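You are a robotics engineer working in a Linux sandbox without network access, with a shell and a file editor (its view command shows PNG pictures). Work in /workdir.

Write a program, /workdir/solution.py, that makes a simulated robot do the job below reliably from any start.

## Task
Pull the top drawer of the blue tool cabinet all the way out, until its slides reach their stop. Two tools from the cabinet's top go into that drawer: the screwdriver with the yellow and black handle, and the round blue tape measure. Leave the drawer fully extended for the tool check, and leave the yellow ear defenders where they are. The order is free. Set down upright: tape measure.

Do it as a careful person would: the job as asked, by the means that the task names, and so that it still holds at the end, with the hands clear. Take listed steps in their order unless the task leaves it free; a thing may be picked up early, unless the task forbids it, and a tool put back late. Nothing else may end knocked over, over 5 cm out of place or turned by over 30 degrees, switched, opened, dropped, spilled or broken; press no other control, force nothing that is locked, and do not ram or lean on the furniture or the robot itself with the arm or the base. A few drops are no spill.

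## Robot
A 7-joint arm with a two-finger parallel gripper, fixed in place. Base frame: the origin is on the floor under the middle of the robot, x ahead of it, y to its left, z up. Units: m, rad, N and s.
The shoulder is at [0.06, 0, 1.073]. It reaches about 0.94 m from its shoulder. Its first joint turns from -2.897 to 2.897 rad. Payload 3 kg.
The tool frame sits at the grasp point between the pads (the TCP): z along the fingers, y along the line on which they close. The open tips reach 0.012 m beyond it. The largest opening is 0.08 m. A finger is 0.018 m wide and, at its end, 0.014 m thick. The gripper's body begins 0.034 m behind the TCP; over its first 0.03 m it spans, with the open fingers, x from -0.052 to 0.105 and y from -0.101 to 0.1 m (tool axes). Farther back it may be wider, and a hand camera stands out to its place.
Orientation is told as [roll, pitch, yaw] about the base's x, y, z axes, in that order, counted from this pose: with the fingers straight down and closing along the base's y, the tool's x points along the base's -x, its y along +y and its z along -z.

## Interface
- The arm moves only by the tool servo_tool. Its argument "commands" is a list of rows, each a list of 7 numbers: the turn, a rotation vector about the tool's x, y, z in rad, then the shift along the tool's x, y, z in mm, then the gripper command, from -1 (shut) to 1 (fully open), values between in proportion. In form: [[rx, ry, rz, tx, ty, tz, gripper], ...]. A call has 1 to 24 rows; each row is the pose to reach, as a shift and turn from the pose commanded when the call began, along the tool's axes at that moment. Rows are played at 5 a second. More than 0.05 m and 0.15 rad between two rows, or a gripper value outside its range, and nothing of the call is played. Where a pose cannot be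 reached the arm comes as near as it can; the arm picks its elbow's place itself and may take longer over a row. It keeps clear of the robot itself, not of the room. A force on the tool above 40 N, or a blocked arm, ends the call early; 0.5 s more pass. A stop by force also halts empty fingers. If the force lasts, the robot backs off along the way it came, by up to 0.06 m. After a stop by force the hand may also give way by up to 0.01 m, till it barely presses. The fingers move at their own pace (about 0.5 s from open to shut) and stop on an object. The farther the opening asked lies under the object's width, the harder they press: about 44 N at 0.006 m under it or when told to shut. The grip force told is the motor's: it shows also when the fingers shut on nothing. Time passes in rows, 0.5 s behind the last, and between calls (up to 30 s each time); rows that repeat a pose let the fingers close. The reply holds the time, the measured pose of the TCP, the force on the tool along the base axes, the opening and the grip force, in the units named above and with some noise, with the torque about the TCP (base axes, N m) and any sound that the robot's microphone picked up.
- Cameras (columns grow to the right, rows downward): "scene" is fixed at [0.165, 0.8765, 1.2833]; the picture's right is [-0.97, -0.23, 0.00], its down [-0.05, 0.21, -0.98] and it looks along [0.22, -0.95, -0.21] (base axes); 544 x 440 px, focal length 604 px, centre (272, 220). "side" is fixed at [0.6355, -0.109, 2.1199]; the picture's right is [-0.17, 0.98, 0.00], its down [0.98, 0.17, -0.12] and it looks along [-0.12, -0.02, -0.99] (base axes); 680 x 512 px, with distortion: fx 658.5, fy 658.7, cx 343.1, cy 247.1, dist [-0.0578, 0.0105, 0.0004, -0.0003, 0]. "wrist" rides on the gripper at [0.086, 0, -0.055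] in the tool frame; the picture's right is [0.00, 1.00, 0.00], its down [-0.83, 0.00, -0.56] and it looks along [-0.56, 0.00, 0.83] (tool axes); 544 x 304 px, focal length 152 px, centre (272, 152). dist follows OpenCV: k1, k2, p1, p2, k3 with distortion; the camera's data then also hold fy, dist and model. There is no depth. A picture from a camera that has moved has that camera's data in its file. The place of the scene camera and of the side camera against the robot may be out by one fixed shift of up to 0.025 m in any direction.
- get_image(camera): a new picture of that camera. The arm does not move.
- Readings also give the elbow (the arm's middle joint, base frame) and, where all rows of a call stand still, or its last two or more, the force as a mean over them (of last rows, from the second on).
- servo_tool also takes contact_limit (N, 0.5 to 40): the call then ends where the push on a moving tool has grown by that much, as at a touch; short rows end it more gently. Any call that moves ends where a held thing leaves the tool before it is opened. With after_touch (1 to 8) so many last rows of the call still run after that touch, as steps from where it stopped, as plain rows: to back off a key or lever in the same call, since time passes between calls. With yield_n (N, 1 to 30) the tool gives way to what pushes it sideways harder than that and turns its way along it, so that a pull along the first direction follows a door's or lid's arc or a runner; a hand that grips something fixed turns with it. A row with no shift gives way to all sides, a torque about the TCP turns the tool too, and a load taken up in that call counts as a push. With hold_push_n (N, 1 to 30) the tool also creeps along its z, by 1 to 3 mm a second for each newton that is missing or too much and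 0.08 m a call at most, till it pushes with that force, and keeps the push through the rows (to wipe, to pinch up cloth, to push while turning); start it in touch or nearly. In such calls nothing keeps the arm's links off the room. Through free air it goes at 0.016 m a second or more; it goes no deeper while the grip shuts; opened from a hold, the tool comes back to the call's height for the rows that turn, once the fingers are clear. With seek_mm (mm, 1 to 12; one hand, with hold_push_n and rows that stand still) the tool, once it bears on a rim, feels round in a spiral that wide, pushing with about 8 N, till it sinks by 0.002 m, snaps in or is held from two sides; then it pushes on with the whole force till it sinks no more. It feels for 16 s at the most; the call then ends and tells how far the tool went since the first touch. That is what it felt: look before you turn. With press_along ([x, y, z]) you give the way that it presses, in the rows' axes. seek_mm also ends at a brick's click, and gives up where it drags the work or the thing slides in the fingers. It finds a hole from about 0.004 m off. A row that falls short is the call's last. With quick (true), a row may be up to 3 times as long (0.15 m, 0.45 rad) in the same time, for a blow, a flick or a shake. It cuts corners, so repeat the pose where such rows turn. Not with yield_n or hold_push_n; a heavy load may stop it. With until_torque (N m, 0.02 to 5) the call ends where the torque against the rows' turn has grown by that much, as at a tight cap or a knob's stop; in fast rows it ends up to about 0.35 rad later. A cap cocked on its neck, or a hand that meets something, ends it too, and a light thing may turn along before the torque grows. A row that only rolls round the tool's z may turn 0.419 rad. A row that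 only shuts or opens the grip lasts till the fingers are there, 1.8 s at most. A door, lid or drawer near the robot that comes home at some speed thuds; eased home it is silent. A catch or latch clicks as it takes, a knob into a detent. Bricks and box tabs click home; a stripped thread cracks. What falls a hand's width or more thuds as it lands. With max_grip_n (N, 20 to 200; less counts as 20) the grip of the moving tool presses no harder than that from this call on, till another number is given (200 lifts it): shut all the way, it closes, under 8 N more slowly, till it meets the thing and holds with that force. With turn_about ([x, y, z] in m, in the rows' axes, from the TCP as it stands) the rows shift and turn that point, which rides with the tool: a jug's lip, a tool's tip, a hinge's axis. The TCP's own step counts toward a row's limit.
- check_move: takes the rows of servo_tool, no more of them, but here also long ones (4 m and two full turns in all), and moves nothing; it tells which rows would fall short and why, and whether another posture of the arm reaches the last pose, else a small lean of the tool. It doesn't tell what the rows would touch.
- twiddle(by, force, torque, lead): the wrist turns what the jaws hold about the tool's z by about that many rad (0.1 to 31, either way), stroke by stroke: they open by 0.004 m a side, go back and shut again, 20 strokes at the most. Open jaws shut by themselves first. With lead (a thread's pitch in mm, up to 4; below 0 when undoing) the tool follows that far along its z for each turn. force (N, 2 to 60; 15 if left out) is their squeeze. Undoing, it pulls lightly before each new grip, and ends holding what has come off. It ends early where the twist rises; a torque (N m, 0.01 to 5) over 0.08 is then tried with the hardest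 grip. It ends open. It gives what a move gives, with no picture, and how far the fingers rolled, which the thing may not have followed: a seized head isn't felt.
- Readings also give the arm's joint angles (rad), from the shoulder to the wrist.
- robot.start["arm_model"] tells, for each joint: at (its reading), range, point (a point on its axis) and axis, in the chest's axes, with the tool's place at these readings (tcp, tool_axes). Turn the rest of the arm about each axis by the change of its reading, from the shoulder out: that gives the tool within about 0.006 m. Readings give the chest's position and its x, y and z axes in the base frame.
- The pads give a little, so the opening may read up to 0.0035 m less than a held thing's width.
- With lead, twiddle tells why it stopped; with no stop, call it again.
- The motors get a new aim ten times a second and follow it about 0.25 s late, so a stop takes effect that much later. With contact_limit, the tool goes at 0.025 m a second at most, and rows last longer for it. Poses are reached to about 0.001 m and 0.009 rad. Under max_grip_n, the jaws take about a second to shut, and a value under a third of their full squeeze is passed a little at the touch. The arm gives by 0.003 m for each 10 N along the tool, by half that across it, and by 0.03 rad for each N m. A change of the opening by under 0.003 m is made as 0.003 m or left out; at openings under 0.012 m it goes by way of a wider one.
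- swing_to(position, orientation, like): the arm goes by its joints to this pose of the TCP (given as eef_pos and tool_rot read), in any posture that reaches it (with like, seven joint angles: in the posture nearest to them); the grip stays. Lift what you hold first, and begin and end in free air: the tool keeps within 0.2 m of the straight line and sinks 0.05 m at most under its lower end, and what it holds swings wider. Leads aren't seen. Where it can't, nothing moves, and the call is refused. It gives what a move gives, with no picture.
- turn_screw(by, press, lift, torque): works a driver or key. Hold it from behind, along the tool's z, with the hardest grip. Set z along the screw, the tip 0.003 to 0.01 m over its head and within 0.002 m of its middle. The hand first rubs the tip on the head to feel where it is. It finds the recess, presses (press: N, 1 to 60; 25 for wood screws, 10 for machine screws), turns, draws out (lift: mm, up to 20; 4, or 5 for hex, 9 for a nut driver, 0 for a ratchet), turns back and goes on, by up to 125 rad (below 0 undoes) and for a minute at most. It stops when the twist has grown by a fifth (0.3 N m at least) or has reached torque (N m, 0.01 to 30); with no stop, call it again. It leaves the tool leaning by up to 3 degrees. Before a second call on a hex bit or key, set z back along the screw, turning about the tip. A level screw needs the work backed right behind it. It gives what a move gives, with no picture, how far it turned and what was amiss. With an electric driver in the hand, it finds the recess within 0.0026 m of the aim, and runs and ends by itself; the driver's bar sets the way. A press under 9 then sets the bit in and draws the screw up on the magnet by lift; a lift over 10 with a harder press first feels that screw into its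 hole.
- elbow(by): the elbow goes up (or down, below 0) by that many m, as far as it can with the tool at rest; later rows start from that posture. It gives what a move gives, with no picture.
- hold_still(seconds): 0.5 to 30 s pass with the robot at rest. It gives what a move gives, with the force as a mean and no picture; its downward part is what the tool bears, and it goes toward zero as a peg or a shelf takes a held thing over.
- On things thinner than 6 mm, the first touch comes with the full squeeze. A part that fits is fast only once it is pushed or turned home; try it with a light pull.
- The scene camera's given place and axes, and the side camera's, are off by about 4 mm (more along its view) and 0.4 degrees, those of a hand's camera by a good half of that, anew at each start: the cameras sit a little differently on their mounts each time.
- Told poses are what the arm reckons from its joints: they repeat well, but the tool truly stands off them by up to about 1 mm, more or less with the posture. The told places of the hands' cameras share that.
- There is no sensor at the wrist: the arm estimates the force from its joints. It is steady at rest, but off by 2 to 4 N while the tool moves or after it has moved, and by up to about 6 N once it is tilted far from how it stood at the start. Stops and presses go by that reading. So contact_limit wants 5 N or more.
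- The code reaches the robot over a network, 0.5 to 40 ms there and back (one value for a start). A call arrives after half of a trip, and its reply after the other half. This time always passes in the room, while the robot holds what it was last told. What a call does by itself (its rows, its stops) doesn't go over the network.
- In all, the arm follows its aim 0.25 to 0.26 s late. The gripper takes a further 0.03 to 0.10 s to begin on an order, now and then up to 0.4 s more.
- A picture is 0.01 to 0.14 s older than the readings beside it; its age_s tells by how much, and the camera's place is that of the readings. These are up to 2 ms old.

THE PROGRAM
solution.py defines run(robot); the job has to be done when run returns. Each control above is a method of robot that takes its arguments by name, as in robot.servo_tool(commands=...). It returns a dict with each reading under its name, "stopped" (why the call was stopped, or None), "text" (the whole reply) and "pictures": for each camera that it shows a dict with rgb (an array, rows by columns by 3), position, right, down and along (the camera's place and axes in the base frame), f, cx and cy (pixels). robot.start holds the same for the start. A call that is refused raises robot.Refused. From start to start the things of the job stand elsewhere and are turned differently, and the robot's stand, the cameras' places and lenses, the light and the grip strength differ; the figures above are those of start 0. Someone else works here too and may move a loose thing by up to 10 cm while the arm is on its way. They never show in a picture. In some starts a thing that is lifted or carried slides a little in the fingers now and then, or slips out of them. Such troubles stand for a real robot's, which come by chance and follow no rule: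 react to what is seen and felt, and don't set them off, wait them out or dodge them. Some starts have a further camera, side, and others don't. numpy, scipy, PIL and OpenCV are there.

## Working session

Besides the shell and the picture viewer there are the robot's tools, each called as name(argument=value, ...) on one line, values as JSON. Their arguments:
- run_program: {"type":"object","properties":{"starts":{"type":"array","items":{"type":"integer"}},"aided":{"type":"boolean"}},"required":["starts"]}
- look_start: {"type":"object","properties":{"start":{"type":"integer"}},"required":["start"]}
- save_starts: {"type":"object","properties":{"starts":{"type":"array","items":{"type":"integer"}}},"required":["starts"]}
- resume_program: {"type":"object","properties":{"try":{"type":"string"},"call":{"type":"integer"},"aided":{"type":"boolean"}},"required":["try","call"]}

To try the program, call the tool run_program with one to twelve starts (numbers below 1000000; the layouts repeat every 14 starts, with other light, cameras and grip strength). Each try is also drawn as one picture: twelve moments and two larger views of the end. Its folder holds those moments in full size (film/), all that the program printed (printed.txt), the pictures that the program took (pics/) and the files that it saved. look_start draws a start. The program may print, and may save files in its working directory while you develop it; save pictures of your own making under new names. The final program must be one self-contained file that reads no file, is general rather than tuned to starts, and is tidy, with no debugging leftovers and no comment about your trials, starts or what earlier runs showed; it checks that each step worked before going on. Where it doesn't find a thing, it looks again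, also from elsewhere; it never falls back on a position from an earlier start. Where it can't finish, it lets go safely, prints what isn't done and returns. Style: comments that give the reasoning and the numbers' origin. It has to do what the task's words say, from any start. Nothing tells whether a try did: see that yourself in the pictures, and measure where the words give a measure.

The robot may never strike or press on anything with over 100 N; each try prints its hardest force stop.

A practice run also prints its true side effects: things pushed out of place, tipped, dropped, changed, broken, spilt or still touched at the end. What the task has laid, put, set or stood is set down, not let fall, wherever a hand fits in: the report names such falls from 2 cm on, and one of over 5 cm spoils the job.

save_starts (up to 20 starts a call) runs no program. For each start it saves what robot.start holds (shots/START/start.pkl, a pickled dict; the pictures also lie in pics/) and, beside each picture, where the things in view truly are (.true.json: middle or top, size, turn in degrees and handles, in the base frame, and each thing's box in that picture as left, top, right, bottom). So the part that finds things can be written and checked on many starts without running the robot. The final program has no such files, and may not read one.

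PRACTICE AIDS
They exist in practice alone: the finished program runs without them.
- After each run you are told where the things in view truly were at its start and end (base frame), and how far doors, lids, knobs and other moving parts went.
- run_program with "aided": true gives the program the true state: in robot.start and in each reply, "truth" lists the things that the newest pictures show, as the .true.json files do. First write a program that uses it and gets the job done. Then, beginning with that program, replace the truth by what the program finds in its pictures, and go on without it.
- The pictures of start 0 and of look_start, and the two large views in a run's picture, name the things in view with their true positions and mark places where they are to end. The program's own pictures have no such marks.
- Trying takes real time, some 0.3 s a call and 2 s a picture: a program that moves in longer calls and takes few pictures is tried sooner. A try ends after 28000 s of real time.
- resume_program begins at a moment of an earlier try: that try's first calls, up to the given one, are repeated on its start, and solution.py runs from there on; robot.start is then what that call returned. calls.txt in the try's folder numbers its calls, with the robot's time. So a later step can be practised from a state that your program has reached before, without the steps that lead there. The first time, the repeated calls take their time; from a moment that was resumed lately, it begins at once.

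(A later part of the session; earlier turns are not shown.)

```bash
cd /workdir && cat src/10_head.py src/20_see.py
```

```text
"""Pull the top drawer of the blue tool cabinet out to its stop and set the tape
measure (upright) and the yellow screwdriver down in it.

Only the wrist camera is used: it is there at every start and is the best placed.
The cabinet is found by its blue rim, the loose things by fitting small coloured
models to the pictures. Every movement is rehearsed on a model of the arm and of
the cabinet first, and whatever comes near a surface goes slowly and by touch.
All lengths are in metres, all angles in radians.
"""
import copy
import itertools
from collections import namedtuple

import cv2
import numpy as np
from scipy import ndimage
from scipy.spatial.transform import Rotation

X, Y, Z = np.eye(3)

# The cabinet, measured by touch and by triangulation. Its own frame has the origin
# on the floor under the middle of the front face; u points out of the front, the
# way that the drawer opens, and v along the front.
WIDTH, DEPTH, RIM = 0.680, 0.460, 0.008
MAT_Z, RIM_Z = 0.960, 0.970
BAR_V, BAR_Z = 0.410, 0.900          # the push bar on its side
# The drawer. Its pull is an L-shaped strip, a flat plate with a lip hanging down.
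TRAVEL = 0.375                       # what the slides allow; the stop itself is felt
FLOOR_Z, WALL_Z, FRONT_Z = 0.852, 0.912, 0.931
INSIDE_V, FRONT_V, FRONT_THICK = 0.300, 0.310, 0.018
PULL_V, PULL_OUT = 0.293, 0.034      # half the pull's length; how far it stands out
LIP_Z, LIP_HEIGHT = 0.916, 0.024     # the lip's middle, and what the jaws read on it

# Where things can rest: the height, and the least and greatest (u, v).
Floor = namedtuple("Floor", "height low high")
TOP = Floor(MAT_Z, (-DEPTH, -WIDTH / 2), (0.0, WIDTH / 2))
DRAWER = Floor(FLOOR_Z, (-0.030, -INSIDE_V), (TRAVEL - FRONT_THICK, INSIDE_V))

FULL_OPENING = 0.080
WRIST = 0.207                        # from the TCP back to the wrist's axis


class Setback(Exception):
    """A step did not work out; the caller looks again and has another go."""


class NoWay(Setback):
    """Every way of doing a step is out of reach or has no room."""


# ---------------------------------------------------------------- poses (4 x 4)

def pose(position=(0, 0, 0), turn=(0, 0, 0)):
    """Poses from positions and rotation vectors; both may be stacked."""
    position, turn = np.broadcast_arrays(np.asarray(position, float), np.asarray(turn, float))
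    result = np.zeros(position.shape[:-1] + (4, 4))
    rotations = Rotation.from_rotvec(turn.reshape(-1, 3).copy()).as_matrix()
    result[..., :3, :3] = rotations.reshape(position.shape[:-1] + (3, 3))
    result[..., :3, 3] = position
    result[..., 3, 3] = 1
    return result


def tool_pose(position, z_axis, x_axis):
    """The pose with the fingers along z_axis and the camera on the side of x_axis."""
    result = pose(position)
    result[:3, :3] = np.column_stack([x_axis, np.cross(z_axis, x_axis), z_axis])
    return result


def shifted(poses, offset):
    """The same poses, moved by an offset along the base's axes."""
    return poses + pose(offset) - np.eye(4)


def turned(poses, turn):
    """The same poses, turned on the spot about the base's axes."""
    result = pose(turn=turn) @ poses
    result[..., :3, 3] = poses[..., :3, 3]
    return result


def turn_of(rotations):
    return Rotation.from_matrix(rotations.reshape(-1, 3, 3)).as_rotvec().reshape(rotations.shape[:-1])


def difference(start, end):
    """The shift and the turn, along the base's axes, that lead from start to end."""
    return (end[..., :3, 3] - start[..., :3, 3],
            turn_of(end[..., :3, :3] @ np.swapaxes(start[..., :3, :3], -1, -2)))


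def gap(start, end):
    """How far two poses are apart; 0.1 rad counts as 0.01 m."""
    shift, turn = difference(start, end)
    return length(shift) + 0.1 * length(turn)


def between(start, end, share):
    shift, turn = difference(start, end)
    return shifted(turned(start, share * turn), share * shift)


def apply(poses, points):
    """Points (n, 3) carried by each of the poses: (..., n, 3)."""
    return points @ np.swapaxes(poses[..., :3, :3], -1, -2) + poses[..., None, :3, 3]


def length(vectors):
    return np.linalg.norm(vectors, axis=-1)


def lattice(*axes):
    """All combinations of the given values, one row each."""
    return np.stack(np.meshgrid(*axes, indexing="ij"), -1).reshape(-1, len(axes)).astype(float)


def ramp(values, zero, one):
    return np.clip((values - zero) / (one - zero), 0, 1)


def spots_on(floor, spacing):
    """Points all over a floor, in the cabinet's frame."""
    return lattice(*[np.arange(low + 0.015, high - 0.014, spacing) for low, high in zip(floor.low, floor.high)],
                   [floor.height])


# ---------------------------------------------------------------- pictures

# Colour classes, then two plain measures: log brightness, and blue less red.
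BLUE, BROWN, YELLOW, ORANGE, STEEL, DARK, GREY, PALE, ANY, LIGHT, BLUENESS = range(11)


def finger_corners(opening, side):
    """Corners of one finger in the tool frame: 14 mm thick at the tip, 27 at the root."""
    return np.array([[x * half, side * (opening / 2 + y * thick), z]
                     for z, half, thick in ((0.0125, 0.009, 0.014), (-0.006, 0.009, 0.015),
                                            (-0.022, 0.010, 0.027), (-0.040, 0.011, 0.027))
                     for x in (-1, 1) for y in (0, 1)])


class View:
    """A wrist picture as evidence per colour class: 1 for, -1 against, 0 not seen.

    mount is the camera's shift from its told place, along its own axes.
    """

    def __init__(self, picture, tool, opening, mount=(0, 0, 0)):
        self.tool = tool
        self.axes = np.array([picture["right"], picture["down"], picture["along"]], float)
        self.origin = np.add(picture["position"], mount @ self.axes)
        self.focal = np.array([picture["f"], picture.get("fy", picture["f"])])
        self.centre = np.array([picture["cx"], picture["cy"]]) - 0.5
        rgb = np.ascontiguousarray(picture["rgb"])
        if "dist" in picture:
            matrix = np.eye(3)
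            matrix[:2, :2], matrix[:2, 2] = np.diag(self.focal), self.centre
            rgb = cv2.undistort(rgb, matrix, np.array(picture["dist"], float))
        self.evidence = self._evidence(rgb)
        self.evidence[self._hidden(rgb.shape[:2], opening), :LIGHT] = 0

    @staticmethod
    def _evidence(rgb):
        # Logarithms of colour ratios do not depend on the brightness. Counted from the
        # grey mat, log(red / blue) is about 0.2 on the tools' brown-black rubber, over
        # 0.7 on yellow and orange, and under -0.5 on the blue paint and plastic.
        smooth = cv2.GaussianBlur(rgb.astype(np.float32), (0, 0), 0.7) + 6
        red, green, blue = np.moveaxis(np.log(smooth), -1, 0)
        warm, greenish, light = red - blue, green - (red + blue) / 2, smooth.mean(-1)
        mat = (abs(warm) < 0.2) & (abs(greenish) < 0.08) & (light < 110)
        level = np.median(light)
        if mat.any():
            warm, greenish = warm - np.median(warm[mat]), greenish - np.median(greenish[mat])
            level = np.median(light[mat])
        around = cv2.medianBlur(np.clip(light, 1, 255).astype(np.uint8), 15).astype(np.float32)
        strong = ramp(warm, 0.40, 0.65)
        # Red exceeds green by about a fifth on yellow and by over half on orange.
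        yellow = ramp(red - green, 0.42, 0.30)
        classes = {BLUE: ramp(-warm, 0.10, 0.40) * ramp(-warm / 2 - greenish, 0.0, 0.12),
                   BROWN: ramp(warm, 0.05, 0.14) * (1 - strong),
                   YELLOW: strong * yellow,
                   ORANGE: strong * (1 - yellow),
                   STEEL: ramp(abs(np.log((light + 10) / (around + 10))), 0.09, 0.30),
                   DARK: ramp(light / level, 0.85, 0.55),
                   GREY: ramp(abs(warm), 0.22, 0.10) * ramp(greenish, 0.13, 0.07),
                   PALE: ramp(light / level, 1.2, 1.7) * ramp(abs(warm), 0.30, 0.15)}
        evidence = np.zeros(warm.shape + (BLUENESS + 1,), np.float32)
        for colour, share in classes.items():
            evidence[..., colour] = 2 * share - 1
        evidence[..., LIGHT] = np.log(light)
        evidence[..., BLUENESS] = -warm * light / level
        return evidence

    def _hidden(self, size, opening):
        """The pixels behind the fingers and the gripper's body, and the border."""
        hidden = np.ones(size, np.uint8)
        hidden[1:-1, 1:-1] = 0
        body = lattice([-0.03, 0.03], [-0.1, 0.1], [-0.036, -0.05])
        for corners in (finger_corners(opening, -1), finger_corners(opening, 1), body):
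            pixels = self.project(apply(self.tool, corners))[0]
            cv2.fillConvexPoly(hidden, cv2.convexHull(pixels.round().astype(np.int32)), 1)
        return cv2.dilate(hidden, np.ones((3, 3), np.uint8)) > 0

    def without(self, points):
        """The same view with a thing that is accounted for blanked out."""
        pixels, depth = self.project(points)
        covered = np.zeros(self.evidence.shape[:2], np.uint8)
        if (depth > 0.02).all():
            outline = cv2.convexHull(pixels.round().astype(np.int32))
            cv2.polylines(cv2.fillConvexPoly(covered, outline, 1), [outline], True, 1, 5)
        rest = copy.copy(self)
        rest.evidence = self.evidence * (covered == 0)[..., None]
        return rest

    def project(self, points):
        local = (points - self.origin) @ self.axes.T
        depth = local[..., 2]
        return local[..., :2] / np.maximum(depth, 1e-3)[..., None] * self.focal + self.centre, depth

    def read(self, points, colour):
        """The evidence for a colour (one, or one per point) where the points appear."""
        pixels, depth = self.project(points)
        rows, columns, _ = self.evidence.shape
        x = np.clip(pixels[..., 0], 0, columns - 1.001)
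        y = np.clip(pixels[..., 1], 0, rows - 1.001)
        i, j = y.astype(int), x.astype(int)
        y, x, seen = y - i, x - j, self.evidence
        upper = seen[i, j, colour] * (1 - x) + seen[i, j + 1, colour] * x
        lower = seen[i + 1, j, colour] * (1 - x) + seen[i + 1, j + 1, colour] * x
        return (upper * (1 - y) + lower * y) * (depth > 0.01)


def camera_mount(view, opening):
    """How far the camera sits off its told place, from where it sees the fingers.

    It is often 3 mm and at times 9. The dark pads have sharp edges against the pale
    metal; they are given by their ends (outward from the pad's face, along the
    finger) and a step to their pale side.
    """
    edges = [((9.0, -5.0), (9.0, 7.5), (0.9, 0)), ((1.0, -6.0), (5.0, -6.0), (0, -0.9)),
             ((7.5, -6.8), (3.0, -11.3), (0.6, -0.6))]
    pale, dark = (np.vstack([np.linspace(a, b, 8) + sign * np.array(step) for a, b, step in edges]) / 1000
                  for sign in (1, -1))
    # The jaws' middle lies 0.8 mm beside the told TCP.
    pale, dark = (apply(view.tool, np.array([(0.009, side * (opening / 2 + y) - 0.0008, z)
                                             for side in (-1, 1) for y, z in points]))
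                  for points in (pale, dark))
    mount = np.zeros(3)
    for step, count in ((0.001, 6), (0.0002, 5)):
        mounts = mount + lattice(*[np.arange(-count, count + 1) * step] * 3) * (1, 1, 2)
        shifts = (mounts @ view.axes)[:, None]
        contrast = view.read(pale - shifts, LIGHT) - view.read(dark - shifts, LIGHT)
        mount = mounts[np.argmax(np.tanh(contrast).sum(1))]
    return mount


# ---------------------------------------------------------------- the loose things

Surface = namedtuple("Surface", "points normals colours")


class Shape:
    """A thing as coloured surface points, coarse for searching and fine for fitting.

    solid(x, y, z) gives the distance to the surface (below 0 inside) and the colour;
    rests lists how the thing can lie, as poses over a floor at height 0, and odds
    what is added to the match of each when they are compared.
    """

    def __init__(self, name, solid, low, high, spacing, rests, odds=(0,)):
        self.name, self.rests, self.odds = name, np.array(rests), odds
        self.fine, self.coarse = (self._sample(solid, low, high, s) for s in (spacing, 3.3 * spacing))

    @staticmethod
    def _sample(solid, low, high, spacing):
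        # A lattice set askew spreads the points evenly over flat faces and their edges.
        middle, reach = np.add(low, high) / 2, length(np.subtract(high, low)) / 2
        grid = apply(pose(middle, (0.4, 0.7, 0.2)), lattice(*[np.arange(-reach, reach, spacing)] * 3))
        grid = grid[abs(solid(*grid.T)[0]) < spacing / 2]
        slope = np.stack([solid(*(grid + d).T)[0] - solid(*(grid - d).T)[0] for d in 3e-4 * np.eye(3)], -1)
        normals = slope / np.maximum(length(slope), 1e-9)[:, None]
        points = grid - solid(*grid.T)[0][:, None] * normals
        return Surface(points, normals, solid(*points.T)[1])


def tape_solid(x, y, z):
    """A round case on a flat foot, with a blue disc on each face and a blue lock button.

    The origin is the discs' centre. A belt clip covers part of one disc and a
    label part of the other.
    """
    radius = np.hypot(x, z)
    outline = np.minimum(radius - 0.035, np.maximum(abs(x - 0.002) - 0.032, z))
    case = np.maximum.reduce([outline, -z - 0.0335, abs(y) - 0.0155])
    button = np.sqrt((x - 0.019) ** 2 + y ** 2 + (z - 0.025) ** 2) - 0.010
    disc = (radius < 0.0275) & (abs(y) > 0.012)
    covered = np.where(y > 0, abs(x) < 0.011, (abs(x) < 0.020) & (abs(z) < 0.012))
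    colour = np.select([disc & covered, disc | (button < case)], [ANY, BLUE], BROWN)
    return np.minimum(case, button), colour


def screwdriver_solid(x, y, z):
    """Yellow butt, dark grip, yellow collar, steel shaft; the origin is mid-grip."""
    radius = np.interp(x, [-0.047, -0.040, -0.030, 0.0, 0.020, 0.032, 0.045, 0.058],
                       [0.008, 0.014, 0.0165, 0.0165, 0.0145, 0.012, 0.013, 0.011])
    handle = np.maximum(np.hypot(y, z) - radius, abs(x - 0.0055) - 0.0525)
    shaft = np.maximum(np.hypot(y, z) - 0.003, abs(x - 0.11) - 0.057)
    return np.minimum(handle, shaft), np.select([x > 0.059, abs(x) < 0.0315], [STEEL, BROWN], YELLOW)


def defenders_solid(x, y, z):
    """Two yellow cups, cushion to cushion, and the dark headband lying beside them."""
    cups = (np.sqrt(((abs(x) - 0.026) / 0.037) ** 2 + (y / 0.050) ** 2 + (z / 0.041) ** 2) - 1) * 0.04
    band = np.maximum.reduce([abs(np.hypot(x, y - 0.088) - 0.050) - 0.006, abs(z + 0.022) - 0.018, 0.07 - y])
    return np.minimum(cups, band), np.select([band < cups, abs(x) > 0.027], [DARK, YELLOW], ANY)


# The tape measure's first rest is upright; after a fall it may lie on a face or, rarely, on an
# end. Being round, it looks much the same on an end as upright, so an end needs a clear lead.
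TAPE = Shape("tape measure", tape_solid, (-0.04, -0.02, -0.04), (0.04, 0.02, 0.04), 0.003,
             [pose(0.0335 * Z)] + [pose(height * Z, sign * np.pi / 2 * axis)
                                   for height, axis in ((0.0165, X), (0.034, Y)) for sign in (1, -1)],
             odds=(0, 0, 0, -0.15, -0.15))
SCREWDRIVER = Shape("screwdriver", screwdriver_solid, (-0.05, -0.02, -0.02), (0.17, 0.02, 0.02), 0.0028,
                    [pose(0.0155 * Z)])
DEFENDERS = Shape("ear defenders", defenders_solid, (-0.07, -0.06, -0.05), (0.07, 0.15, 0.05), 0.007,
                  [pose(0.041 * Z)])

Sighting = namedtuple("Sighting", "pose match")


def agreement(surface, poses, views):
    """The evidence summed over a thing's image, and that image's size: (view, pose, colour)."""
    points = apply(poses, surface.points)
    normals = surface.normals @ np.swapaxes(poses[..., :3, :3], -1, -2)
    members = surface.colours[:, None] == np.setdiff1d(surface.colours, ANY)
    sums, sizes = [], []
    for view in views:
        rays = view.origin - points
        area = np.maximum((normals * rays).sum(-1), 0) / length(rays) ** 3
        sums.append((area * view.read(points, surface.colours)) @ members)
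        sizes.append(area @ members)
    return np.array(sums), np.array(sizes)


def match_of(sums, sizes):
    """From -1 to 1. Each colour counts alike, so a thing must show all of its colours."""
    scale = sizes.sum(-1, keepdims=True)
    return ((sums / scale).sum(0) / ((sizes / scale).sum(0) + 1e-3)).mean(-1)


def fit(shape, start, views):
    """Slide and turn a first guess on its floor until it covers the most agreeing pixels.

    A turn of 1 rad is weighed like a shift of 0.04 m, about the size of the things.
    """
    scale = agreement(shape.fine, start, views)[1].sum(-1, keepdims=True)
    moves, best, step = lattice(*[(0, -1, 1)] * 3), start, 0.005
    for _ in range(40):
        poses = shifted(turned(best, moves * Z * step / 0.04), moves * (X + Y) * step)
        sums, sizes = agreement(shape.fine, poses, views)
        index = np.argmax((sums.sum(-1) / scale).sum(0))
        best, match = poses[index], match_of(sums, sizes)[index]
        if index == 0:
            step /= 2
            if step < 0.0003:
                break
    return Sighting(best, match)


def is_gone(shape, place, view):
    """Whether a view shows the place where a thing was, and nothing like the thing there."""
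    return match_of(*agreement(shape.coarse, place, [view])) < -0.5


def search(shape, frame, floor, views):
    """The best fit of a thing that rests anywhere on a floor of the cabinet."""
    spots = apply(frame, spots_on(floor, 0.01))
    near = lattice([-0.03, -0.015, 0, 0.015, 0.03], [-0.03, -0.015, 0, 0.015, 0.03], [0.005])
    colours = np.intersect1d(shape.coarse.colours, [BLUE, BROWN, YELLOW])
    bulk = shape.coarse.points[np.isin(shape.coarse.colours, colours)]
    yaws = np.arange(0, 2 * np.pi, np.pi / 8)[:, None] * Z

    def overhangs(poses):
        # Without this, a yellow trolley on the workshop's floor passes for a thing at the edge.
        places = apply(np.linalg.inv(frame) @ poses, bulk)[..., :2]
        return abs(places - np.clip(places, floor.low, floor.high)).max((-1, -2)) > 0.012

    sightings = []
    for rest, odds in zip(shape.rests, shape.odds):
        # Only spots with all of the thing's hues nearby are worth trying.
        probes = (spots + rest[:3, 3])[:, None] + near
        shares = [sum(np.maximum(view.read(probes, c), 0).mean(-1) for view in views) for c in colours]
        likely = spots[np.argsort(-np.prod(np.add(shares, 0.01), 0))[:400]]
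        poses = (pose(likely[:, None], yaws) @ rest).reshape(-1, 4, 4)
        scores = match_of(*agreement(shape.coarse, poses, views)) - 2 * overhangs(poses)
        for _ in range(3):
            start = poses[np.argmax(scores)]
            found = fit(shape, start, views)
            found = found._replace(match=-1.0) if overhangs(found.pose) else found
            sightings.append((found.match + odds, found))
            shift, turn = difference(start, poses)
            scores[(length(shift) < 0.03) & (length(turn) < 0.8)] = -1
            if scores.max() < -0.2:
                break
    return max(sightings, key=lambda rated: rated[0])[1]


# ---------------------------------------------------------------- the cabinet

def guess_cabinet(views, robot_at):
    """Coarse search of a top view for a grey rectangle with a blue outline."""
    cell, axis = 0.01, np.arange(-1.5, 1.5, 0.01)
    ground = lattice(axis, axis, [RIM_Z]).reshape(len(axis), len(axis), 3)
    blue, grey = (np.clip(sum(view.read(ground, c) for view in views), -1, 1).astype(np.float32)
                  for c in (BLUE, GREY))
    # The rim is narrower than a cell and the yaw is tried in steps, so the blue is widened.
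    blue = np.maximum(cv2.dilate(blue, np.ones((3, 3), np.uint8)), -0.3)
    offsets = lattice(*[np.arange(-42, 43) * cell] * 2, [0])
    best = (-np.inf, None)
    for yaw in np.arange(0, np.pi, np.pi / 45):
        u, v, _ = abs(apply(pose(turn=-yaw * Z), offsets)).T
        edge = np.maximum(u - DEPTH / 2, v - WIDTH / 2).reshape(85, 85)
        score = sum(cv2.filter2D(image, -1, (mask / mask.sum()).astype(np.float32))
                    for image, mask in ((blue, abs(edge + RIM / 2) < cell / 2), (grey, edge < -0.02)))
        index = np.unravel_index(np.argmax(score), score.shape)
        if score[index] > best[0]:
            best = (score[index], pose(ground[index] * (1, 1, 0), yaw * Z))
    # Of the two long sides, the front is the one with the pale pull; the robot's side
    # of the cabinet decides where the pictures do not.
    frames = [best[1] @ pose(turn=flip * Z) @ pose(DEPTH / 2 * X) for flip in (0, np.pi)]
    pull = lattice([PULL_OUT / 2], np.linspace(-0.25, 0.25, 21), [FRONT_Z])
    return max(frames, key=lambda frame: np.sign((robot_at - best[1][:3, 3]) @ frame[:3, 0]) / 2
               + np.mean([view.read(apply(frame, pull), PALE) for view in views]))


def fit_cabinet(frame, views):
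    """Fit the frame to the rim's inner edge. Also gives the share of each side that was seen."""
    middle = np.array([-DEPTH / 2, 0, 0])
    sides = [(sign * axis, distance, half) for sign in (1, -1)
             for axis, distance, half in ((X, DEPTH / 2, WIDTH / 2), (Y, WIDTH / 2, DEPTH / 2))]
    for reach in (0.04, 0.02, 0.01):
        offsets = np.arange(-reach, reach, 0.0005)
        rows, seen = [], np.zeros((4, 40), bool)
        for view, (number, (outward, distance, half)) in itertools.product(views, enumerate(sides)):
            line = (middle + (distance - RIM) * outward + RIM_Z * Z
                    + np.linspace(0.02 - half, half - 0.02, 40)[:, None] * np.cross(Z, outward))
            rays = line - apply(np.linalg.inv(frame), view.origin[None])
            # Seen from inside, the blue goes on down the rim's dim inner face, so the edge
            # may show anywhere on that face: half of it is taken off, half is doubt.
            face = np.maximum(rays @ outward / abs(rays[:, 2]), 0) * (RIM_Z - MAT_Z) / 2
            pixel = length(rays) ** 2 / abs(rays[:, 2]) / view.focal[0]
            points = apply(frame, line[:, None] + (offsets - face[:, None])[..., None] * outward)
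            step = np.minimum(pixel, 0.004)[:, None, None] * (frame[:3, :3] @ outward)
            rise = view.read(points + step, BLUENESS) - view.read(points - step, BLUENESS)
            rise *= (view.read(points + step, BLUE) > 0) & (view.read(points - 2.5 * step, GREY) > 0)
            good = rise.max(1) > 0.15
            seen[number] |= good
            rows.append(np.column_stack([np.tile(outward[:2], (40, 1)), np.cross(Z, line - middle) @ outward,
                                         offsets[rise.argmax(1)], 0.001 + pixel / 2 + face])[good])
        slopes, misses, doubts = np.hsplit(np.vstack(rows), [3, 4])
        weights = doubts ** -2
        for _ in range(8):
            # Outliers (things in front of the rim) lose their weight; what is not seen stays put.
            change = np.linalg.solve((slopes * weights).T @ slopes + 1e3 * np.eye(3), (slopes * weights).T @ misses)
            weights = 1 / (doubts ** 2 + (slopes @ change - misses) ** 2)
        u, v, yaw = change[:, 0]
        frame = frame @ pose(middle + (u, v, 0), yaw * Z) @ pose(-middle)
    return frame, seen.mean(1)


def drawer_extension(frame, views):
    """How far the drawer is out: where its blue front ends and its pale pull begins."""
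    places = np.arange(-0.03, TRAVEL + 0.06, 0.001)
    points = apply(frame, lattice(places, np.linspace(-0.27, 0.27, 28), [FRONT_Z - 0.002]))
    blue, pale = (sum(view.read(points, c) for view in views).reshape(len(places), -1).mean(1)
                  for c in (BLUE, PALE))
    edge = [blue[i - 6:i].mean() - blue[i:i + 6].mean() + pale[i + 4:i + 28].mean() / 2
            for i in range(10, len(places) - 28)]
    return places[10 + np.argmax(edge)] - 0.0005


DRAWER_CELLS = lattice(np.arange(1, 89) * 0.004, np.arange(-74, 75) * 0.004, [FLOOR_Z])


def drawer_contents(frame, views, earlier):
    """Which cells of the open drawer's floor are taken; a cell that no view shows stays as it was.

    A cell is taken if, at some height, every view that shows it has a colour or steel there.
    """
    taken = np.zeros(len(DRAWER_CELLS), bool)
    for height in (0.026, 0.015, 0.005):
        points, free, shown = DRAWER_CELLS + height * Z, False, False
        for view in views:
            eye = apply(np.linalg.inv(frame), view.origin[None])[0]
            rim, front, wall = (points + (eye - points) * (z - points[0, 2]) / (eye[2] - points[0, 2])
                                for z in (RIM_Z, FRONT_Z, WALL_Z))
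            gaps = np.min([rim[:, 0], TRAVEL - FRONT_THICK - front[:, 0], INSIDE_V - abs(wall[:, 1])], 0)
            marks = np.max([view.read(apply(frame, points), c) for c in (BLUE, YELLOW, ORANGE, STEEL)], 0)
            shown |= (gaps > 0.008) & (marks != 0)
            free |= (gaps > 0.008) & (marks < -0.3)
        taken |= shown & ~free
    # Grain makes specks; even a bare shaft covers 25 cells.
    labels = ndimage.label(taken.reshape(88, -1), np.ones((3, 3)))[0]
    taken = (labels > 0) & (np.bincount(labels.ravel())[labels] >= 20)
    # Blackened tips and dark grips hardly show against the liner: they add 8 mm all round.
    return ndimage.binary_dilation(taken, np.ones((5, 5))).ravel() | earlier & ~shown
```

```bash
cd /workdir && cat src/30_arm.py src/40_plan.py
```

```text
# ---------------------------------------------------------------- the arm

DOWN = np.diag([-1.0, 1, -1, 1])     # the tool's pose at roll, pitch and yaw 0


class Arm:
    """The robot's controls, in terms of poses in the base frame."""

    def __init__(self, robot):
        self.robot, self.jaws = robot, FULL_OPENING
        self._take(robot.start)

    def _take(self, reply):
        self.tool = pose(reply["eef_pos"], Rotation.from_euler("xyz", reply["tool_rot"]).as_rotvec()) @ DOWN
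        self.joints, self.opening = np.array(reply["joint angles"]), reply["opening"]
        self.stopped = reply["stopped"]

    def _call(self, control, **arguments):
        try:
            return control(**arguments)
        except self.robot.Refused as refusal:
            raise Setback(f"the robot refused a call ({refusal})") from refusal

    def _rows(self, poses):
        local = np.linalg.inv(self.tool) @ poses
        grip = np.full(len(local), 2 * self.jaws / FULL_OPENING - 1)
        return np.column_stack([turn_of(local[:, :3, :3]), 1000 * local[:, :3, 3], grip]).tolist()

    def travel(self, target, speed, **options):
        """Go straight towards a pose, easing in and out. Tells whether a stop cut it short."""
        shift, turn = difference(self.tool, target)
        # Rows are played 5 a second, may turn 0.15 rad, and easing makes the middle ones 1.5 times as long.
        count = int(1.5 * max(5 * length(shift) / speed, length(turn) / 0.13)) + 1
        times = np.arange(1, count + 1)[:, None] / count
        poses = between(self.tool, target, times ** 2 * (3 - 2 * times))
        for part in np.array_split(poses, (count + 23) // 24):
            self._take(self._call(self.robot.servo_tool, commands=self._rows(part), **options))
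            if self.stopped:
                return True
        return False

    def move(self, target, speed=0.2):
        """A movement through free air."""
        if self.travel(target, speed) or gap(self.tool, target) > 0.012:
            raise Setback(f"the arm did not get where it was sent ({self.stopped})")

    def feel(self, target, limit=6.0, expected=0.0):
        """Creep towards a pose until a touch. Gives the way that is left.

        The force is only estimated and drifts by 4 N, so a stop that leaves more way
        than expected counts only if it comes again at the same place.
        """
        left = np.inf
        for _ in range(8):
            touched = self.travel(target, 0.04, contact_limit=limit)
            before, left = left, length(target[:3, 3] - self.tool[:3, 3])
            if not touched or left < expected + 0.002 or before - left < 0.001 or self.is_empty():
                break
        return left

    def set_jaws(self, opening):
        self.jaws = opening
        self._take(self._call(self.robot.servo_tool, commands=self._rows(np.array([self.tool] * 2))))

    def grips(self, width):
        """Whether the shut jaws stand on something of about that width."""
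        return self.jaws == 0 and abs(self.opening - width) < 0.007

    def is_empty(self):
        """Whether the jaws have shut on nothing."""
        return self.opening < 0.004

    def swing(self, target, joints):
        orientation = Rotation.from_matrix((target @ DOWN)[:3, :3]).as_euler("xyz")
        self._take(self._call(self.robot.swing_to, position=target[:3, 3].tolist(),
                              orientation=orientation.tolist(), like=joints.tolist()))
        if gap(self.tool, target) > 0.012:
            raise Setback(f"the arm did not swing to its place ({self.stopped})")

    def can_follow(self, poses):
        """The robot's own verdict on a path; it also knows its stand and its camera mast."""
        reply = self._call(self.robot.check_move, commands=self._rows(np.array(poses)))
        return reply["text"].startswith("every row is in reach")

    def picture(self):
        """A picture is up to 0.14 s old, so the arm comes to rest first."""
        self._take(self._call(self.robot.hold_still, seconds=0.5))
        return self._call(self.robot.get_image, camera="wrist")["pictures"]["wrist"]


class Linkage:
    """The arm's kinematics, for many postures at once."""

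    def __init__(self, start):
        model, chest = start["arm_model"], pose(start["chest position"])
        chest[:3, :3] = np.transpose(start["chest axes"])
        self.at = np.array(model["at"])
        self.low, self.high = np.transpose(model["range"])
        self.points = apply(chest, np.array(model["point"]))
        self.axes = np.array(model["axis"]) @ chest[:3, :3].T
        self.axes /= length(self.axes)[:, None]
        self.tool = pose(model["tcp"], Rotation.from_matrix(np.transpose(model["tool_axes"])).as_rotvec())
        self.tool = chest @ self.tool
        self.shoulder = self.points[1]

    def forward(self, joints):
        """The tool's pose, and each joint's point and axis."""
        link, points, axes = pose(np.zeros((len(joints), 3))), [], []
        for point, axis, angle in zip(self.points, self.axes, (joints - self.at).T[..., None, None]):
            points.append(link[:, :3, :3] @ point + link[:, :3, 3])
            axes.append(link[:, :3, :3] @ axis)
            cross = np.cross(np.eye(3), axis)
            link[:, :3, :3] = link[:, :3, :3] @ (np.eye(3) + np.sin(angle) * cross
                                                 + (1 - np.cos(angle)) * (cross @ cross))
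            link[:, :3, 3] = points[-1] - link[:, :3, :3] @ point
        return link @ self.tool, np.stack(points, 1), np.stack(axes, 1)

    def step(self, joints, targets, free=1.0):
        """One step towards the targets by the least joint motion, as the robot's servo takes it."""
        tool, points, axes = self.forward(joints)
        slopes = np.concatenate([np.cross(axes, tool[:, None, :3, 3] - points), axes], -1) * free
        error = np.hstack(difference(tool, targets))[..., None]
        change = (slopes @ np.linalg.solve(np.swapaxes(slopes, 1, 2) @ slopes + 1e-4 * np.eye(6), error))[..., 0]
        return joints + change / np.maximum(1, abs(change).max(1, keepdims=True) / 0.5)

    def postures(self, targets):
        """Several postures for each target, from elbow left to elbow right, and whose they are.

        The first joint is held in each, which leaves one solution near the first guess.
        """
        owners, swivel, wrist = lattice(range(len(targets)), [0, -0.2, 0.2, -0.45, 0.45, -0.8, 0.8, -1.2, 1.2],
                                        [-1, 1]).T
        owners = owners.astype(int)
        targets = targets[owners]
        x, y, _ = (targets[:, :3, 3] - WRIST * targets[:, :3, 2] - self.shoulder).T
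        joints = np.column_stack(np.broadcast_arrays(np.arctan2(y, x) + swivel, 0.5, -swivel, 1.7, wrist, 2.0, -0.8))
        middle = (self.low[6] + self.high[6]) / 2
        for _ in range(16):
            joints = self.step(joints, targets, free=np.arange(7)[:, None] > 0)
            joints[:, 6] = (joints[:, 6] - middle + np.pi) % (2 * np.pi) - np.pi + middle
            joints[:, :6] = np.clip(joints[:, :6], self.low[:6], self.high[:6])
        distinct = np.unique(np.column_stack([owners, joints.round(1)]), axis=0, return_index=True)[1]
        return joints[distinct], owners[distinct]


# ---------------------------------------------------------------- planning

class Scene:
    """What stands in the way, as a height map in the cabinet's frame and the distance to it."""

    CELL, CORNER, SIZE = 0.004, np.array([-0.480, -0.420, 0.850]), (251, 211, 51)

    def __init__(self, frame, extension, points=np.empty((0, 3))):
        """The points lie on the loose things; all under a point counts as filled."""
        self.frame, self.inverse, self.extension = frame, np.linalg.inv(frame), extension
        u, v, z = np.meshgrid(*[c + self.CELL * np.arange(n) for c, n in zip(self.CORNER, self.SIZE)],
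                              indexing="ij", sparse=True)

        def box(back, front, side):
            return (u > back - 0.002) & (u < front + 0.002) & (abs(v) < side + 0.002)

        heights = np.select(
            [box(-DEPTH, 0, WIDTH / 2) & ~box(RIM + 0.004 - DEPTH, -RIM - 0.004, WIDTH / 2 - RIM - 0.004),
             box(extension - FRONT_THICK, extension, FRONT_V) | box(extension, extension + PULL_OUT, PULL_V),
             box(0, extension, FRONT_V) & (abs(v) > INSIDE_V - 0.002),
             box(-DEPTH, 0, BAR_V) & (abs(v) > WIDTH / 2)],
            [RIM_Z, FRONT_Z, WALL_Z, BAR_Z])[..., 0]
        cells = np.clip(self._cells(points).round().astype(int), 0, np.subtract(self.SIZE, 1))
        np.maximum.at(heights, (cells[:, 0], cells[:, 1]), points[:, 2])
        self.field = ndimage.distance_transform_edt(z > heights[..., None] + 0.003, self.CELL).astype(np.float32)

    def _cells(self, points):
        return (apply(self.inverse, points) - self.CORNER) / self.CELL

    def distance(self, points):
        """To the nearest obstacle. The mat and the drawer's floor are none."""
        cells = self._cells(points)
        within = np.clip(cells, 0, np.subtract(self.SIZE, 1))
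        return np.hypot(ndimage.map_coordinates(self.field, np.moveaxis(within, -1, 0), order=1),
                        self.CELL * length(cells - within))

    def floor(self, points):
        """The height of the mat or the drawer's floor under the points."""
        u, v, _ = np.moveaxis(apply(self.inverse, points), -1, 0)
        return np.where(u < 0, MAT_Z, FLOOR_Z) * ((u > -DEPTH) & (u < self.extension) & (abs(v) < WIDTH / 2))

    def room(self, centres, radii):
        """The least gap round a set of balls. Heights are well known, so a floor's gap counts fourfold."""
        return np.minimum(self.distance(centres) - radii,
                          4 * (centres[..., 2] - radii - self.floor(centres))).min(-1)


def balls(points, radius=0.0):
    return np.column_stack([points, np.broadcast_to(radius, len(points))])


# The gripper's body as the robot's description and touches on the mat give it: the palm,
# behind it the wider part with the camera, and the arm's last link with its knob.
BODY = np.vstack([balls(lattice(np.linspace(-0.028, 0.028, 5), np.linspace(-0.097, 0.097, 13), [-0.039]), 0.005),
                  balls(lattice([-0.048, 0.048, 0.066, 0.084, 0.101], np.linspace(-0.097, 0.097, 13), [-0.054]), 0.005),
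                  balls([(0, 0, -0.11), (0, 0, -0.16), (0, 0, -WRIST), (-0.042, -0.042, -0.125), (0.08, 0, -0.08)],
                        [0.05, 0.05, 0.06, 0.035, 0.03])])


def hand(*openings):
    """The gripper as balls in the tool frame, with the fingers at each of the openings."""
    fingers = [finger_corners(opening, side) for opening in openings for side in (-1, 1)]
    return np.vstack([BODY] + [balls(np.vstack([corners, corners[:4].mean(0)])) for corners in fingers])


BARRED = 100.0


def shy(value, least, ample):
    """The cost of a margin: nothing when it is ample, 1 at the least allowed, and barred below."""
    return ((ample - np.minimum(value, ample)) / (ample - least)) ** 2 + BARRED * (value < least)


def cheapest(costs, count):
    """The indices of the lowest costs that are not barred."""
    order = np.argsort(costs)[:count]
    if costs[order[0]] >= BARRED:
        raise NoWay("the arm has no way to get there")
    return order[costs[order] < BARRED]


# turns: what brings the jaws' line from the thing's y across it; width: what the jaws read on it;
# middles: where the hand may aim; raises: how far short of that the TCP may stop. The best come first.
Grip = namedtuple("Grip", "turns width opening middles raises")
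# The palm, 34 mm behind the TCP, has to clear the tape measure; the finger tips have to
# stay off the floor beside the screwdriver, and may have to stay above the rim.
BY_FACES = Grip([0 * Z, np.pi * Z], 0.032, 0.062, [0 * X], [0.010, 0.016])
BY_ENDS, BY_FOOT = (Grip([np.pi / 2 * axis, -np.pi / 2 * axis], 0.068, FULL_OPENING,
                         [0 * Y, 0.005 * Y, -0.005 * Y], [0.008, 0.012]) for axis in (Z, X))
BY_HANDLE = Grip([0 * Z, np.pi * Z], 0.032, 0.051, [0.006 * X, -0.012 * X, 0.020 * X], [0.002, 0.005, 0.008])

# A path is a list of tool poses, and joints is the posture in which to begin it.
Plan = namedtuple("Plan", "joints path")
Transfer = namedtuple("Transfer", "joints path grip held cost")

PULL_OPENING = 0.060
STANDOFF = 0.085    # before and after a grasp: the finger tips then clear even the ear defenders


class Planner:
    """Chooses among ways of doing a step by rehearsing them on the arm's model."""

    def __init__(self, arm, linkage):
        self.arm, self.linkage = arm, linkage
        self.random = np.random.default_rng(0)

    def overreach(self, poses):
        """How much farther out the wrist is than the arm reaches in comfort, and which way that is."""
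        outward = poses[..., :3, 3] - WRIST * poses[..., :3, 2] - self.linkage.shoulder
        # With the elbow still bent by 0.8 rad the arm spans 0.68 m; the last link adds 0.088.
        reach = np.sqrt(np.maximum(0.68 ** 2 - outward[..., 2] ** 2, 0.01)) + 0.085
        outward = outward * (1, 1, 0)
        return length(outward) - reach, outward / length(outward)[..., None]

    def raised(self, poses, heights):
        """The poses raised, and drawn in where that would stretch the arm farther than it was."""
        allowed = np.maximum(self.overreach(poses)[0], 0)
        poses = shifted(poses, np.asarray(heights)[..., None] * Z)
        excess, outward = self.overreach(poses)
        return shifted(poses, -np.maximum(excess - allowed, 0)[..., None] * outward)

    def aloft(self, poses):
        """The poses raised to where a swing, which may sink 0.05 m, clears the ear defenders (1.042)."""
        lowest = apply(poses, hand(FULL_OPENING)[:, :3])[..., 2].min(-1)
        return self.raised(poses, np.maximum(1.12 - lowest, 0))

    def strain(self, scene, joints, targets=None, load=None):
        """The cost of postures. The load is what rides with the tool; with none only the first link counts."""
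        linkage = self.linkage
        tool, points, axes = linkage.forward(joints)
        shoulder, elbow, wrist = points[:, 1], points[:, 3], points[:, 4]
        margins = np.minimum(joints - linkage.low, linkage.high - joints)
        cost = shy(margins, 0.1, 0.6).sum(1) + shy(joints[:, 3], 0.58, 1.0) / 2
        cost += ramp(elbow[:, 2] - shoulder[:, 2], 0.25, -0.05) ** 2
        if targets is not None:
            cost += BARRED * (gap(tool, targets) > 0.004)
        # The robot's stand and camera mast, seen from above, reach 0.25 m back from the shoulder.
        ends = np.stack([wrist, tool[:, :3, 3]], 1) - shoulder[:, None]
        cost += shy(np.hypot(ends[..., 0] - np.clip(ends[..., 0], -0.25, 0), ends[..., 1]).min(1), 0.19, 0.32)
        # The first link bulges to one side at the drawer's height, and the drawer may end close to it.
        bulge = shoulder - 0.022 * axes[:, 1] - 0.15 * Z
        cost += 3 * shy(scene.distance(bulge[:, None])[:, 0] - 0.056, 0.0005, 0.012)
        if load is not None:
            limb = np.stack([elbow, (elbow + wrist) / 2, wrist + 0.06 * axes[:, 5], wrist - 0.06 * axes[:, 5]], 1)
            cost += shy(scene.room(limb, 0.065), 0.005, 0.05)
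            cost += 2 * shy(scene.room(apply(tool, load[:, :3]), load[:, 3]), 0.0015, 0.022)
        return cost

    def rehearse(self, scene, joints, start, end, load):
        """The postures at the end of a straight movement, and its cost: the worst moment and the joints' way."""
        shift, turn = difference(start, end)
        count = int(max(length(shift).max() / 0.03, length(turn).max() / 0.15)) + 1
        worst, way = 0, 0
        for share in np.arange(1, count + 1) / count:
            targets = shifted(turned(start, share * turn), share * shift)
            before, joints = joints, self.linkage.step(self.linkage.step(joints, targets), targets)
            worst = np.maximum(worst, self.strain(scene, joints, targets, load))
            way = way + length(joints - before)
        return joints, worst + 0.2 * way

    def swing_cost(self, scene, joints):
        """A swing from where the arm stands, taken as even turns of all joints."""
        change, load = joints - self.arm.joints, hand(FULL_OPENING)[::3]
        strains = [self.strain(scene, self.arm.joints + share * change, load=load) for share in (0.2, 0.4, 0.6, 0.8)]
        return np.minimum(np.max(strains, 0), 10) / 2 + 0.1 * length(change)

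    def viewpoints(self, scene, target, height, bearing):
        """Poses and postures that show a point from that height, best with the camera off towards the bearing."""
        sides, leans = lattice(np.arange(16) * np.pi / 8, [0.2, 0.45, 0.8, 1.2]).T
        # The camera is 0.085 m beside and 0.055 m above the TCP and looks across the fingers.
        poses = pose(target, (sides + np.pi)[:, None] * Z) @ DOWN @ pose(
            np.column_stack(np.broadcast_arrays(height * leans - 0.085, 0, 0.055 - height)))
        joints, owners = self.linkage.postures(poses)
        costs = (self.strain(scene, joints, poses[owners], BODY[::3])
                 + (3 * (1 - np.cos(sides - bearing)) + 4 * (leans - 0.45) ** 2)[owners])
        best = cheapest(costs, 100)
        order = best[cheapest(costs[best] + self.swing_cost(scene, joints[best]), 100)]
        return [Plan(joints[i], [poses[owners[i]]]) for i in self._first_of_each(order, owners)]

    @staticmethod
    def _first_of_each(order, owners):
        return order[np.sort(np.unique(owners[order], return_index=True)[1])]

    def pulls(self, scenes):
        """Ways to pinch the pull's lip, one jaw above the other, and draw it out; the best first.

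        The scenes show the drawer at stages of its way, from where it is to its stop.
        """
        scene, opened, outward = scenes[0], scenes[-1], scenes[0].frame[:3, 0]
        along, yaw, side = lattice(np.linspace(-0.24, 0.24, 9), [-0.3, 0, 0.3], [-1, 1]).T
        level = np.array([tool_pose((0, 0, 0), -X, sign * Y) for sign in side])
        # With the TCP on the lip, 4 mm inside the pull's edge, the pads have 8 mm to spare each way.
        places = np.column_stack(np.broadcast_arrays(scene.extension + PULL_OUT - 0.004, along, LIP_Z))
        grasps = scene.frame @ pose(places, yaw[:, None] * Z) @ level
        joints, owners = self.linkage.postures(grasps)
        costs = self.strain(scene, joints, grasps[owners], BODY) + (16 * along ** 2 + 6 * yaw ** 2)[owners]
        best = cheapest(costs, 500)
        joints, owners, costs, grasps = joints[best], owners[best], costs[best], grasps[owners[best]]
        before = shifted(grasps, 0.05 * outward)
        hover = self.aloft(before)
        start, costs = self._chain(joints, costs, grasps, [(scene, before, BODY), (scene, hover, BODY)])
        legs = [(stage, shifted(grasps, (stage.extension - scene.extension) * outward), None) for stage in scenes[1:]]
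        after = shifted(legs[-1][1], 0.04 * outward)
        legs += [(opened, after, BODY), (opened, self.aloft(after), BODY)]
        costs = self._chain(joints, costs, grasps, legs)[1] + self.swing_cost(scene, start)
        paths = np.stack([hover, before, grasps] + [end for _, end, _ in legs], 1)
        return [Plan(start[i], paths[i]) for i in self._first_of_each(cheapest(costs, len(costs)), owners)]

    def _chain(self, joints, costs, start, legs):
        for scene, end, load in legs:
            joints, cost = self.rehearse(scene, joints, start, end, load)
            start, costs = end, costs + cost
        return joints, costs

    def grasps(self, scene, thing, grip, rest):
        """Grasps of a thing that is to end in the given rest: postures, poses, its pose in the hand, costs.

        The hand may pitch freely about the jaws' line. For reach or room it may also
        roll a little, and then the thing rolls along as the jaws shut.
        """
        turn, middle, pitch, roll, rise = lattice(range(2), range(len(grip.middles)), np.arange(48) * np.pi / 24,
                                                  np.arange(-3, 4) * 0.12, grip.raises).T
        middles = np.array(grip.middles)[middle.astype(int)]
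        across = pose(middles, np.array(grip.turns)[turn.astype(int)])
        fingers = DOWN @ pose(turn=pitch[:, None] * Y) @ pose(-rise[:, None] * Z)
        poses, holds = thing @ across @ pose(turn=roll[:, None] * X) @ fingers, across @ fingers
        tilts = np.arccos(np.clip([-poses[:, 2, 2], -(rest @ holds)[:, 2, 2]], -1, 1))
        # On a wide thing a roll lifts one pad off it; 0.014 m is a pad's length less some to spare.
        costs = (2 * (tilts ** 2).sum(0) + BARRED * ((tilts.max(0) > 1.06) | (abs(roll) * grip.width > 0.014))
                 + 3 * abs(roll) + 25 * roll ** 2 + 30 * length(middles - middles[0]) + 120 * (rise - rise[0]))
        best = cheapest(costs, len(costs))
        poses, holds, costs, load = poses[best], holds[best], costs[best], hand(grip.opening, grip.width)
        costs = costs + 4 * shy(scene.room(apply(poses, load[:, :3]), load[:, 3]), 0.0015, 0.015)
        best = cheapest(costs + 40 * np.maximum(self.overreach(poses)[0], 0), 50)
        joints, owners = self.linkage.postures(poses[best])
        owners = best[owners]
        costs = costs[owners] + self.strain(scene, joints, poses[owners], load)
        best = cheapest(costs, 150)
        return joints[best], poses[owners[best]], np.linalg.inv(holds[owners[best]]), costs[best]

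    def goals(self, scene, shape, floor, rest):
        """Poses in which the thing rests free on a floor, and their costs."""
        spots = apply(scene.frame, spots_on(floor, 0.015))
        poses = (pose(spots[:, None], np.arange(24)[:, None] * np.pi / 12 * Z) @ rest).reshape(-1, 4, 4)
        points = apply(poses, shape.coarse.points[::2])
        costs = 3 * shy(scene.distance(points).min(-1), 0.008, 0.055) + BARRED * (scene.floor(points) != floor.height).any(-1)
        if floor is TOP:
            # It is only left there for a new grasp: near the robot, with room for the hand,
            # and lying so that the hand can lean over its top from the robot's side.
            inward = (self.linkage.shoulder - poses[:, :3, 3]) * (1, 1, 0)
            costs += (3 * shy(scene.distance(poses[:, :3, 3]), 0.05, 0.14) + 20 * np.maximum(length(inward) - 0.6, 0)
                      + 2 * (length(poses[:, :2, 2]) - (poses[:, :3, 2] * inward).sum(1) / length(inward)))
        best = cheapest(costs, len(costs))
        return poses[best], costs[best]

    def transfers(self, scene, shape, thing):
        """Ways to get a thing from where it lies into the drawer, or a step nearer to that; the best first.

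        A tape measure that has fallen over is stood up in the drawer if the tilted hand has
        room there, else on the top; failing both it is first laid where that can be done.
        """
        upright = shape.rests[0]
        lying = min(shape.rests, key=lambda rest: length(rest[2, :3] - thing[2, :3]))
        stages = [(DRAWER, upright, 0)] + ([(TOP, upright, 7), (TOP, lying, 18)] if lying[2, 2] < 0.5 else [])
        grips = [(BY_FACES, 0), (BY_ENDS, 5), (BY_FOOT, 5)] if shape is TAPE else [(BY_HANDLE, 0)]
        plans = []
        for (floor, rest, detour), (grip, handicap) in itertools.product(stages, grips):
            try:
                plans += [plan._replace(cost=plan.cost + detour + handicap)
                          for plan in self._transfers(scene, shape, thing, grip, floor, rest)]
            except NoWay:
                continue
        return sorted(plans, key=lambda plan: plan.cost)

    def _transfers(self, scene, shape, thing, grip, floor, rest):
        empty, gripping = hand(grip.opening), hand(grip.width)
        joints, grasps, helds, costs = self.grasps(scene, thing, grip, rest)
        above = grasps @ pose(-STANDOFF * Z)
        hovers = self.aloft(above)
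        starts, costs = self._chain(joints, costs, grasps, [(scene, above, empty), (scene, hovers, empty)])
        costs = costs + self.swing_cost(scene, starts)

        # Grasps and goals are paired at random and sifted by what is quick to tell.
        goals, goal_costs = self.goals(scene, shape, floor, rest)
        g, p = self.random.integers(len(grasps), size=40000), self.random.integers(len(goals), size=40000)
        places = goals[p] @ np.linalg.inv(helds[g])
        shift, turn = difference(grasps[g], places)
        pair_costs = costs[g] + goal_costs[p]
        rough = pair_costs + 2 * length(shift) + 0.3 * length(turn) + 60 * np.maximum(self.overreach(places)[0], 0)
        best = cheapest(rough + self.random.gumbel(0, 0.5, len(rough)), 6000)
        room = scene.room(apply(places[best], empty[:, :3]), empty[:, 3])
        best = best[cheapest(rough[best] + 4 * shy(room, 0.005, 0.022) + self.random.gumbel(0, 0.3, len(best)), 150)]

        # A thing is carried no higher than its way asks for, so that a slip does little harm.
        best, lifts = lattice(best, [0.04, 0.06, 0.11]).T
        best = best.astype(int)
        g, places, costs = g[best], places[best], pair_costs[best] + 20 * lifts
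        climb = floor.height - (MAT_Z if thing[2, 3] > MAT_Z else FLOOR_Z)
        lifted, over = self.raised(grasps[g], lifts + max(climb, 0)), self.raised(places, lifts + max(-climb, 0))
        away = places @ pose(-STANDOFF * Z)
        _, costs = self._chain(joints[g], costs, grasps[g],
                               [(scene, lifted, gripping), (scene, over, gripping), (scene, places, gripping),
                                (scene, away, empty), (scene, self.aloft(away), empty)])
        carried = between(lifted, over, np.linspace(0, 1, 30)[:, None, None]) @ helds[g]
        costs += 4 * shy(scene.room(apply(carried, shape.coarse.points), 0).min(0), 0.008, 0.025)
        # Nor is it carried over other things or the drawer's walls, on which it would fall.
        below = carried[..., :3, 3] * (1, 1, 0)
        below[..., 2] = np.maximum(scene.floor(below), FLOOR_Z) + 0.03
        costs += 15 * (ramp(scene.distance(below), 0.10, 0.02) ** 2).mean(0) * length(difference(lifted, over)[0])
        paths = np.stack([hovers[g], above[g], grasps[g], lifted, over, places], 1)
        return [Transfer(starts[g[i]], paths[i], grip, helds[g[i]], costs[i])
                for i in self._first_of_each(cheapest(costs, len(costs)), g)]
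```

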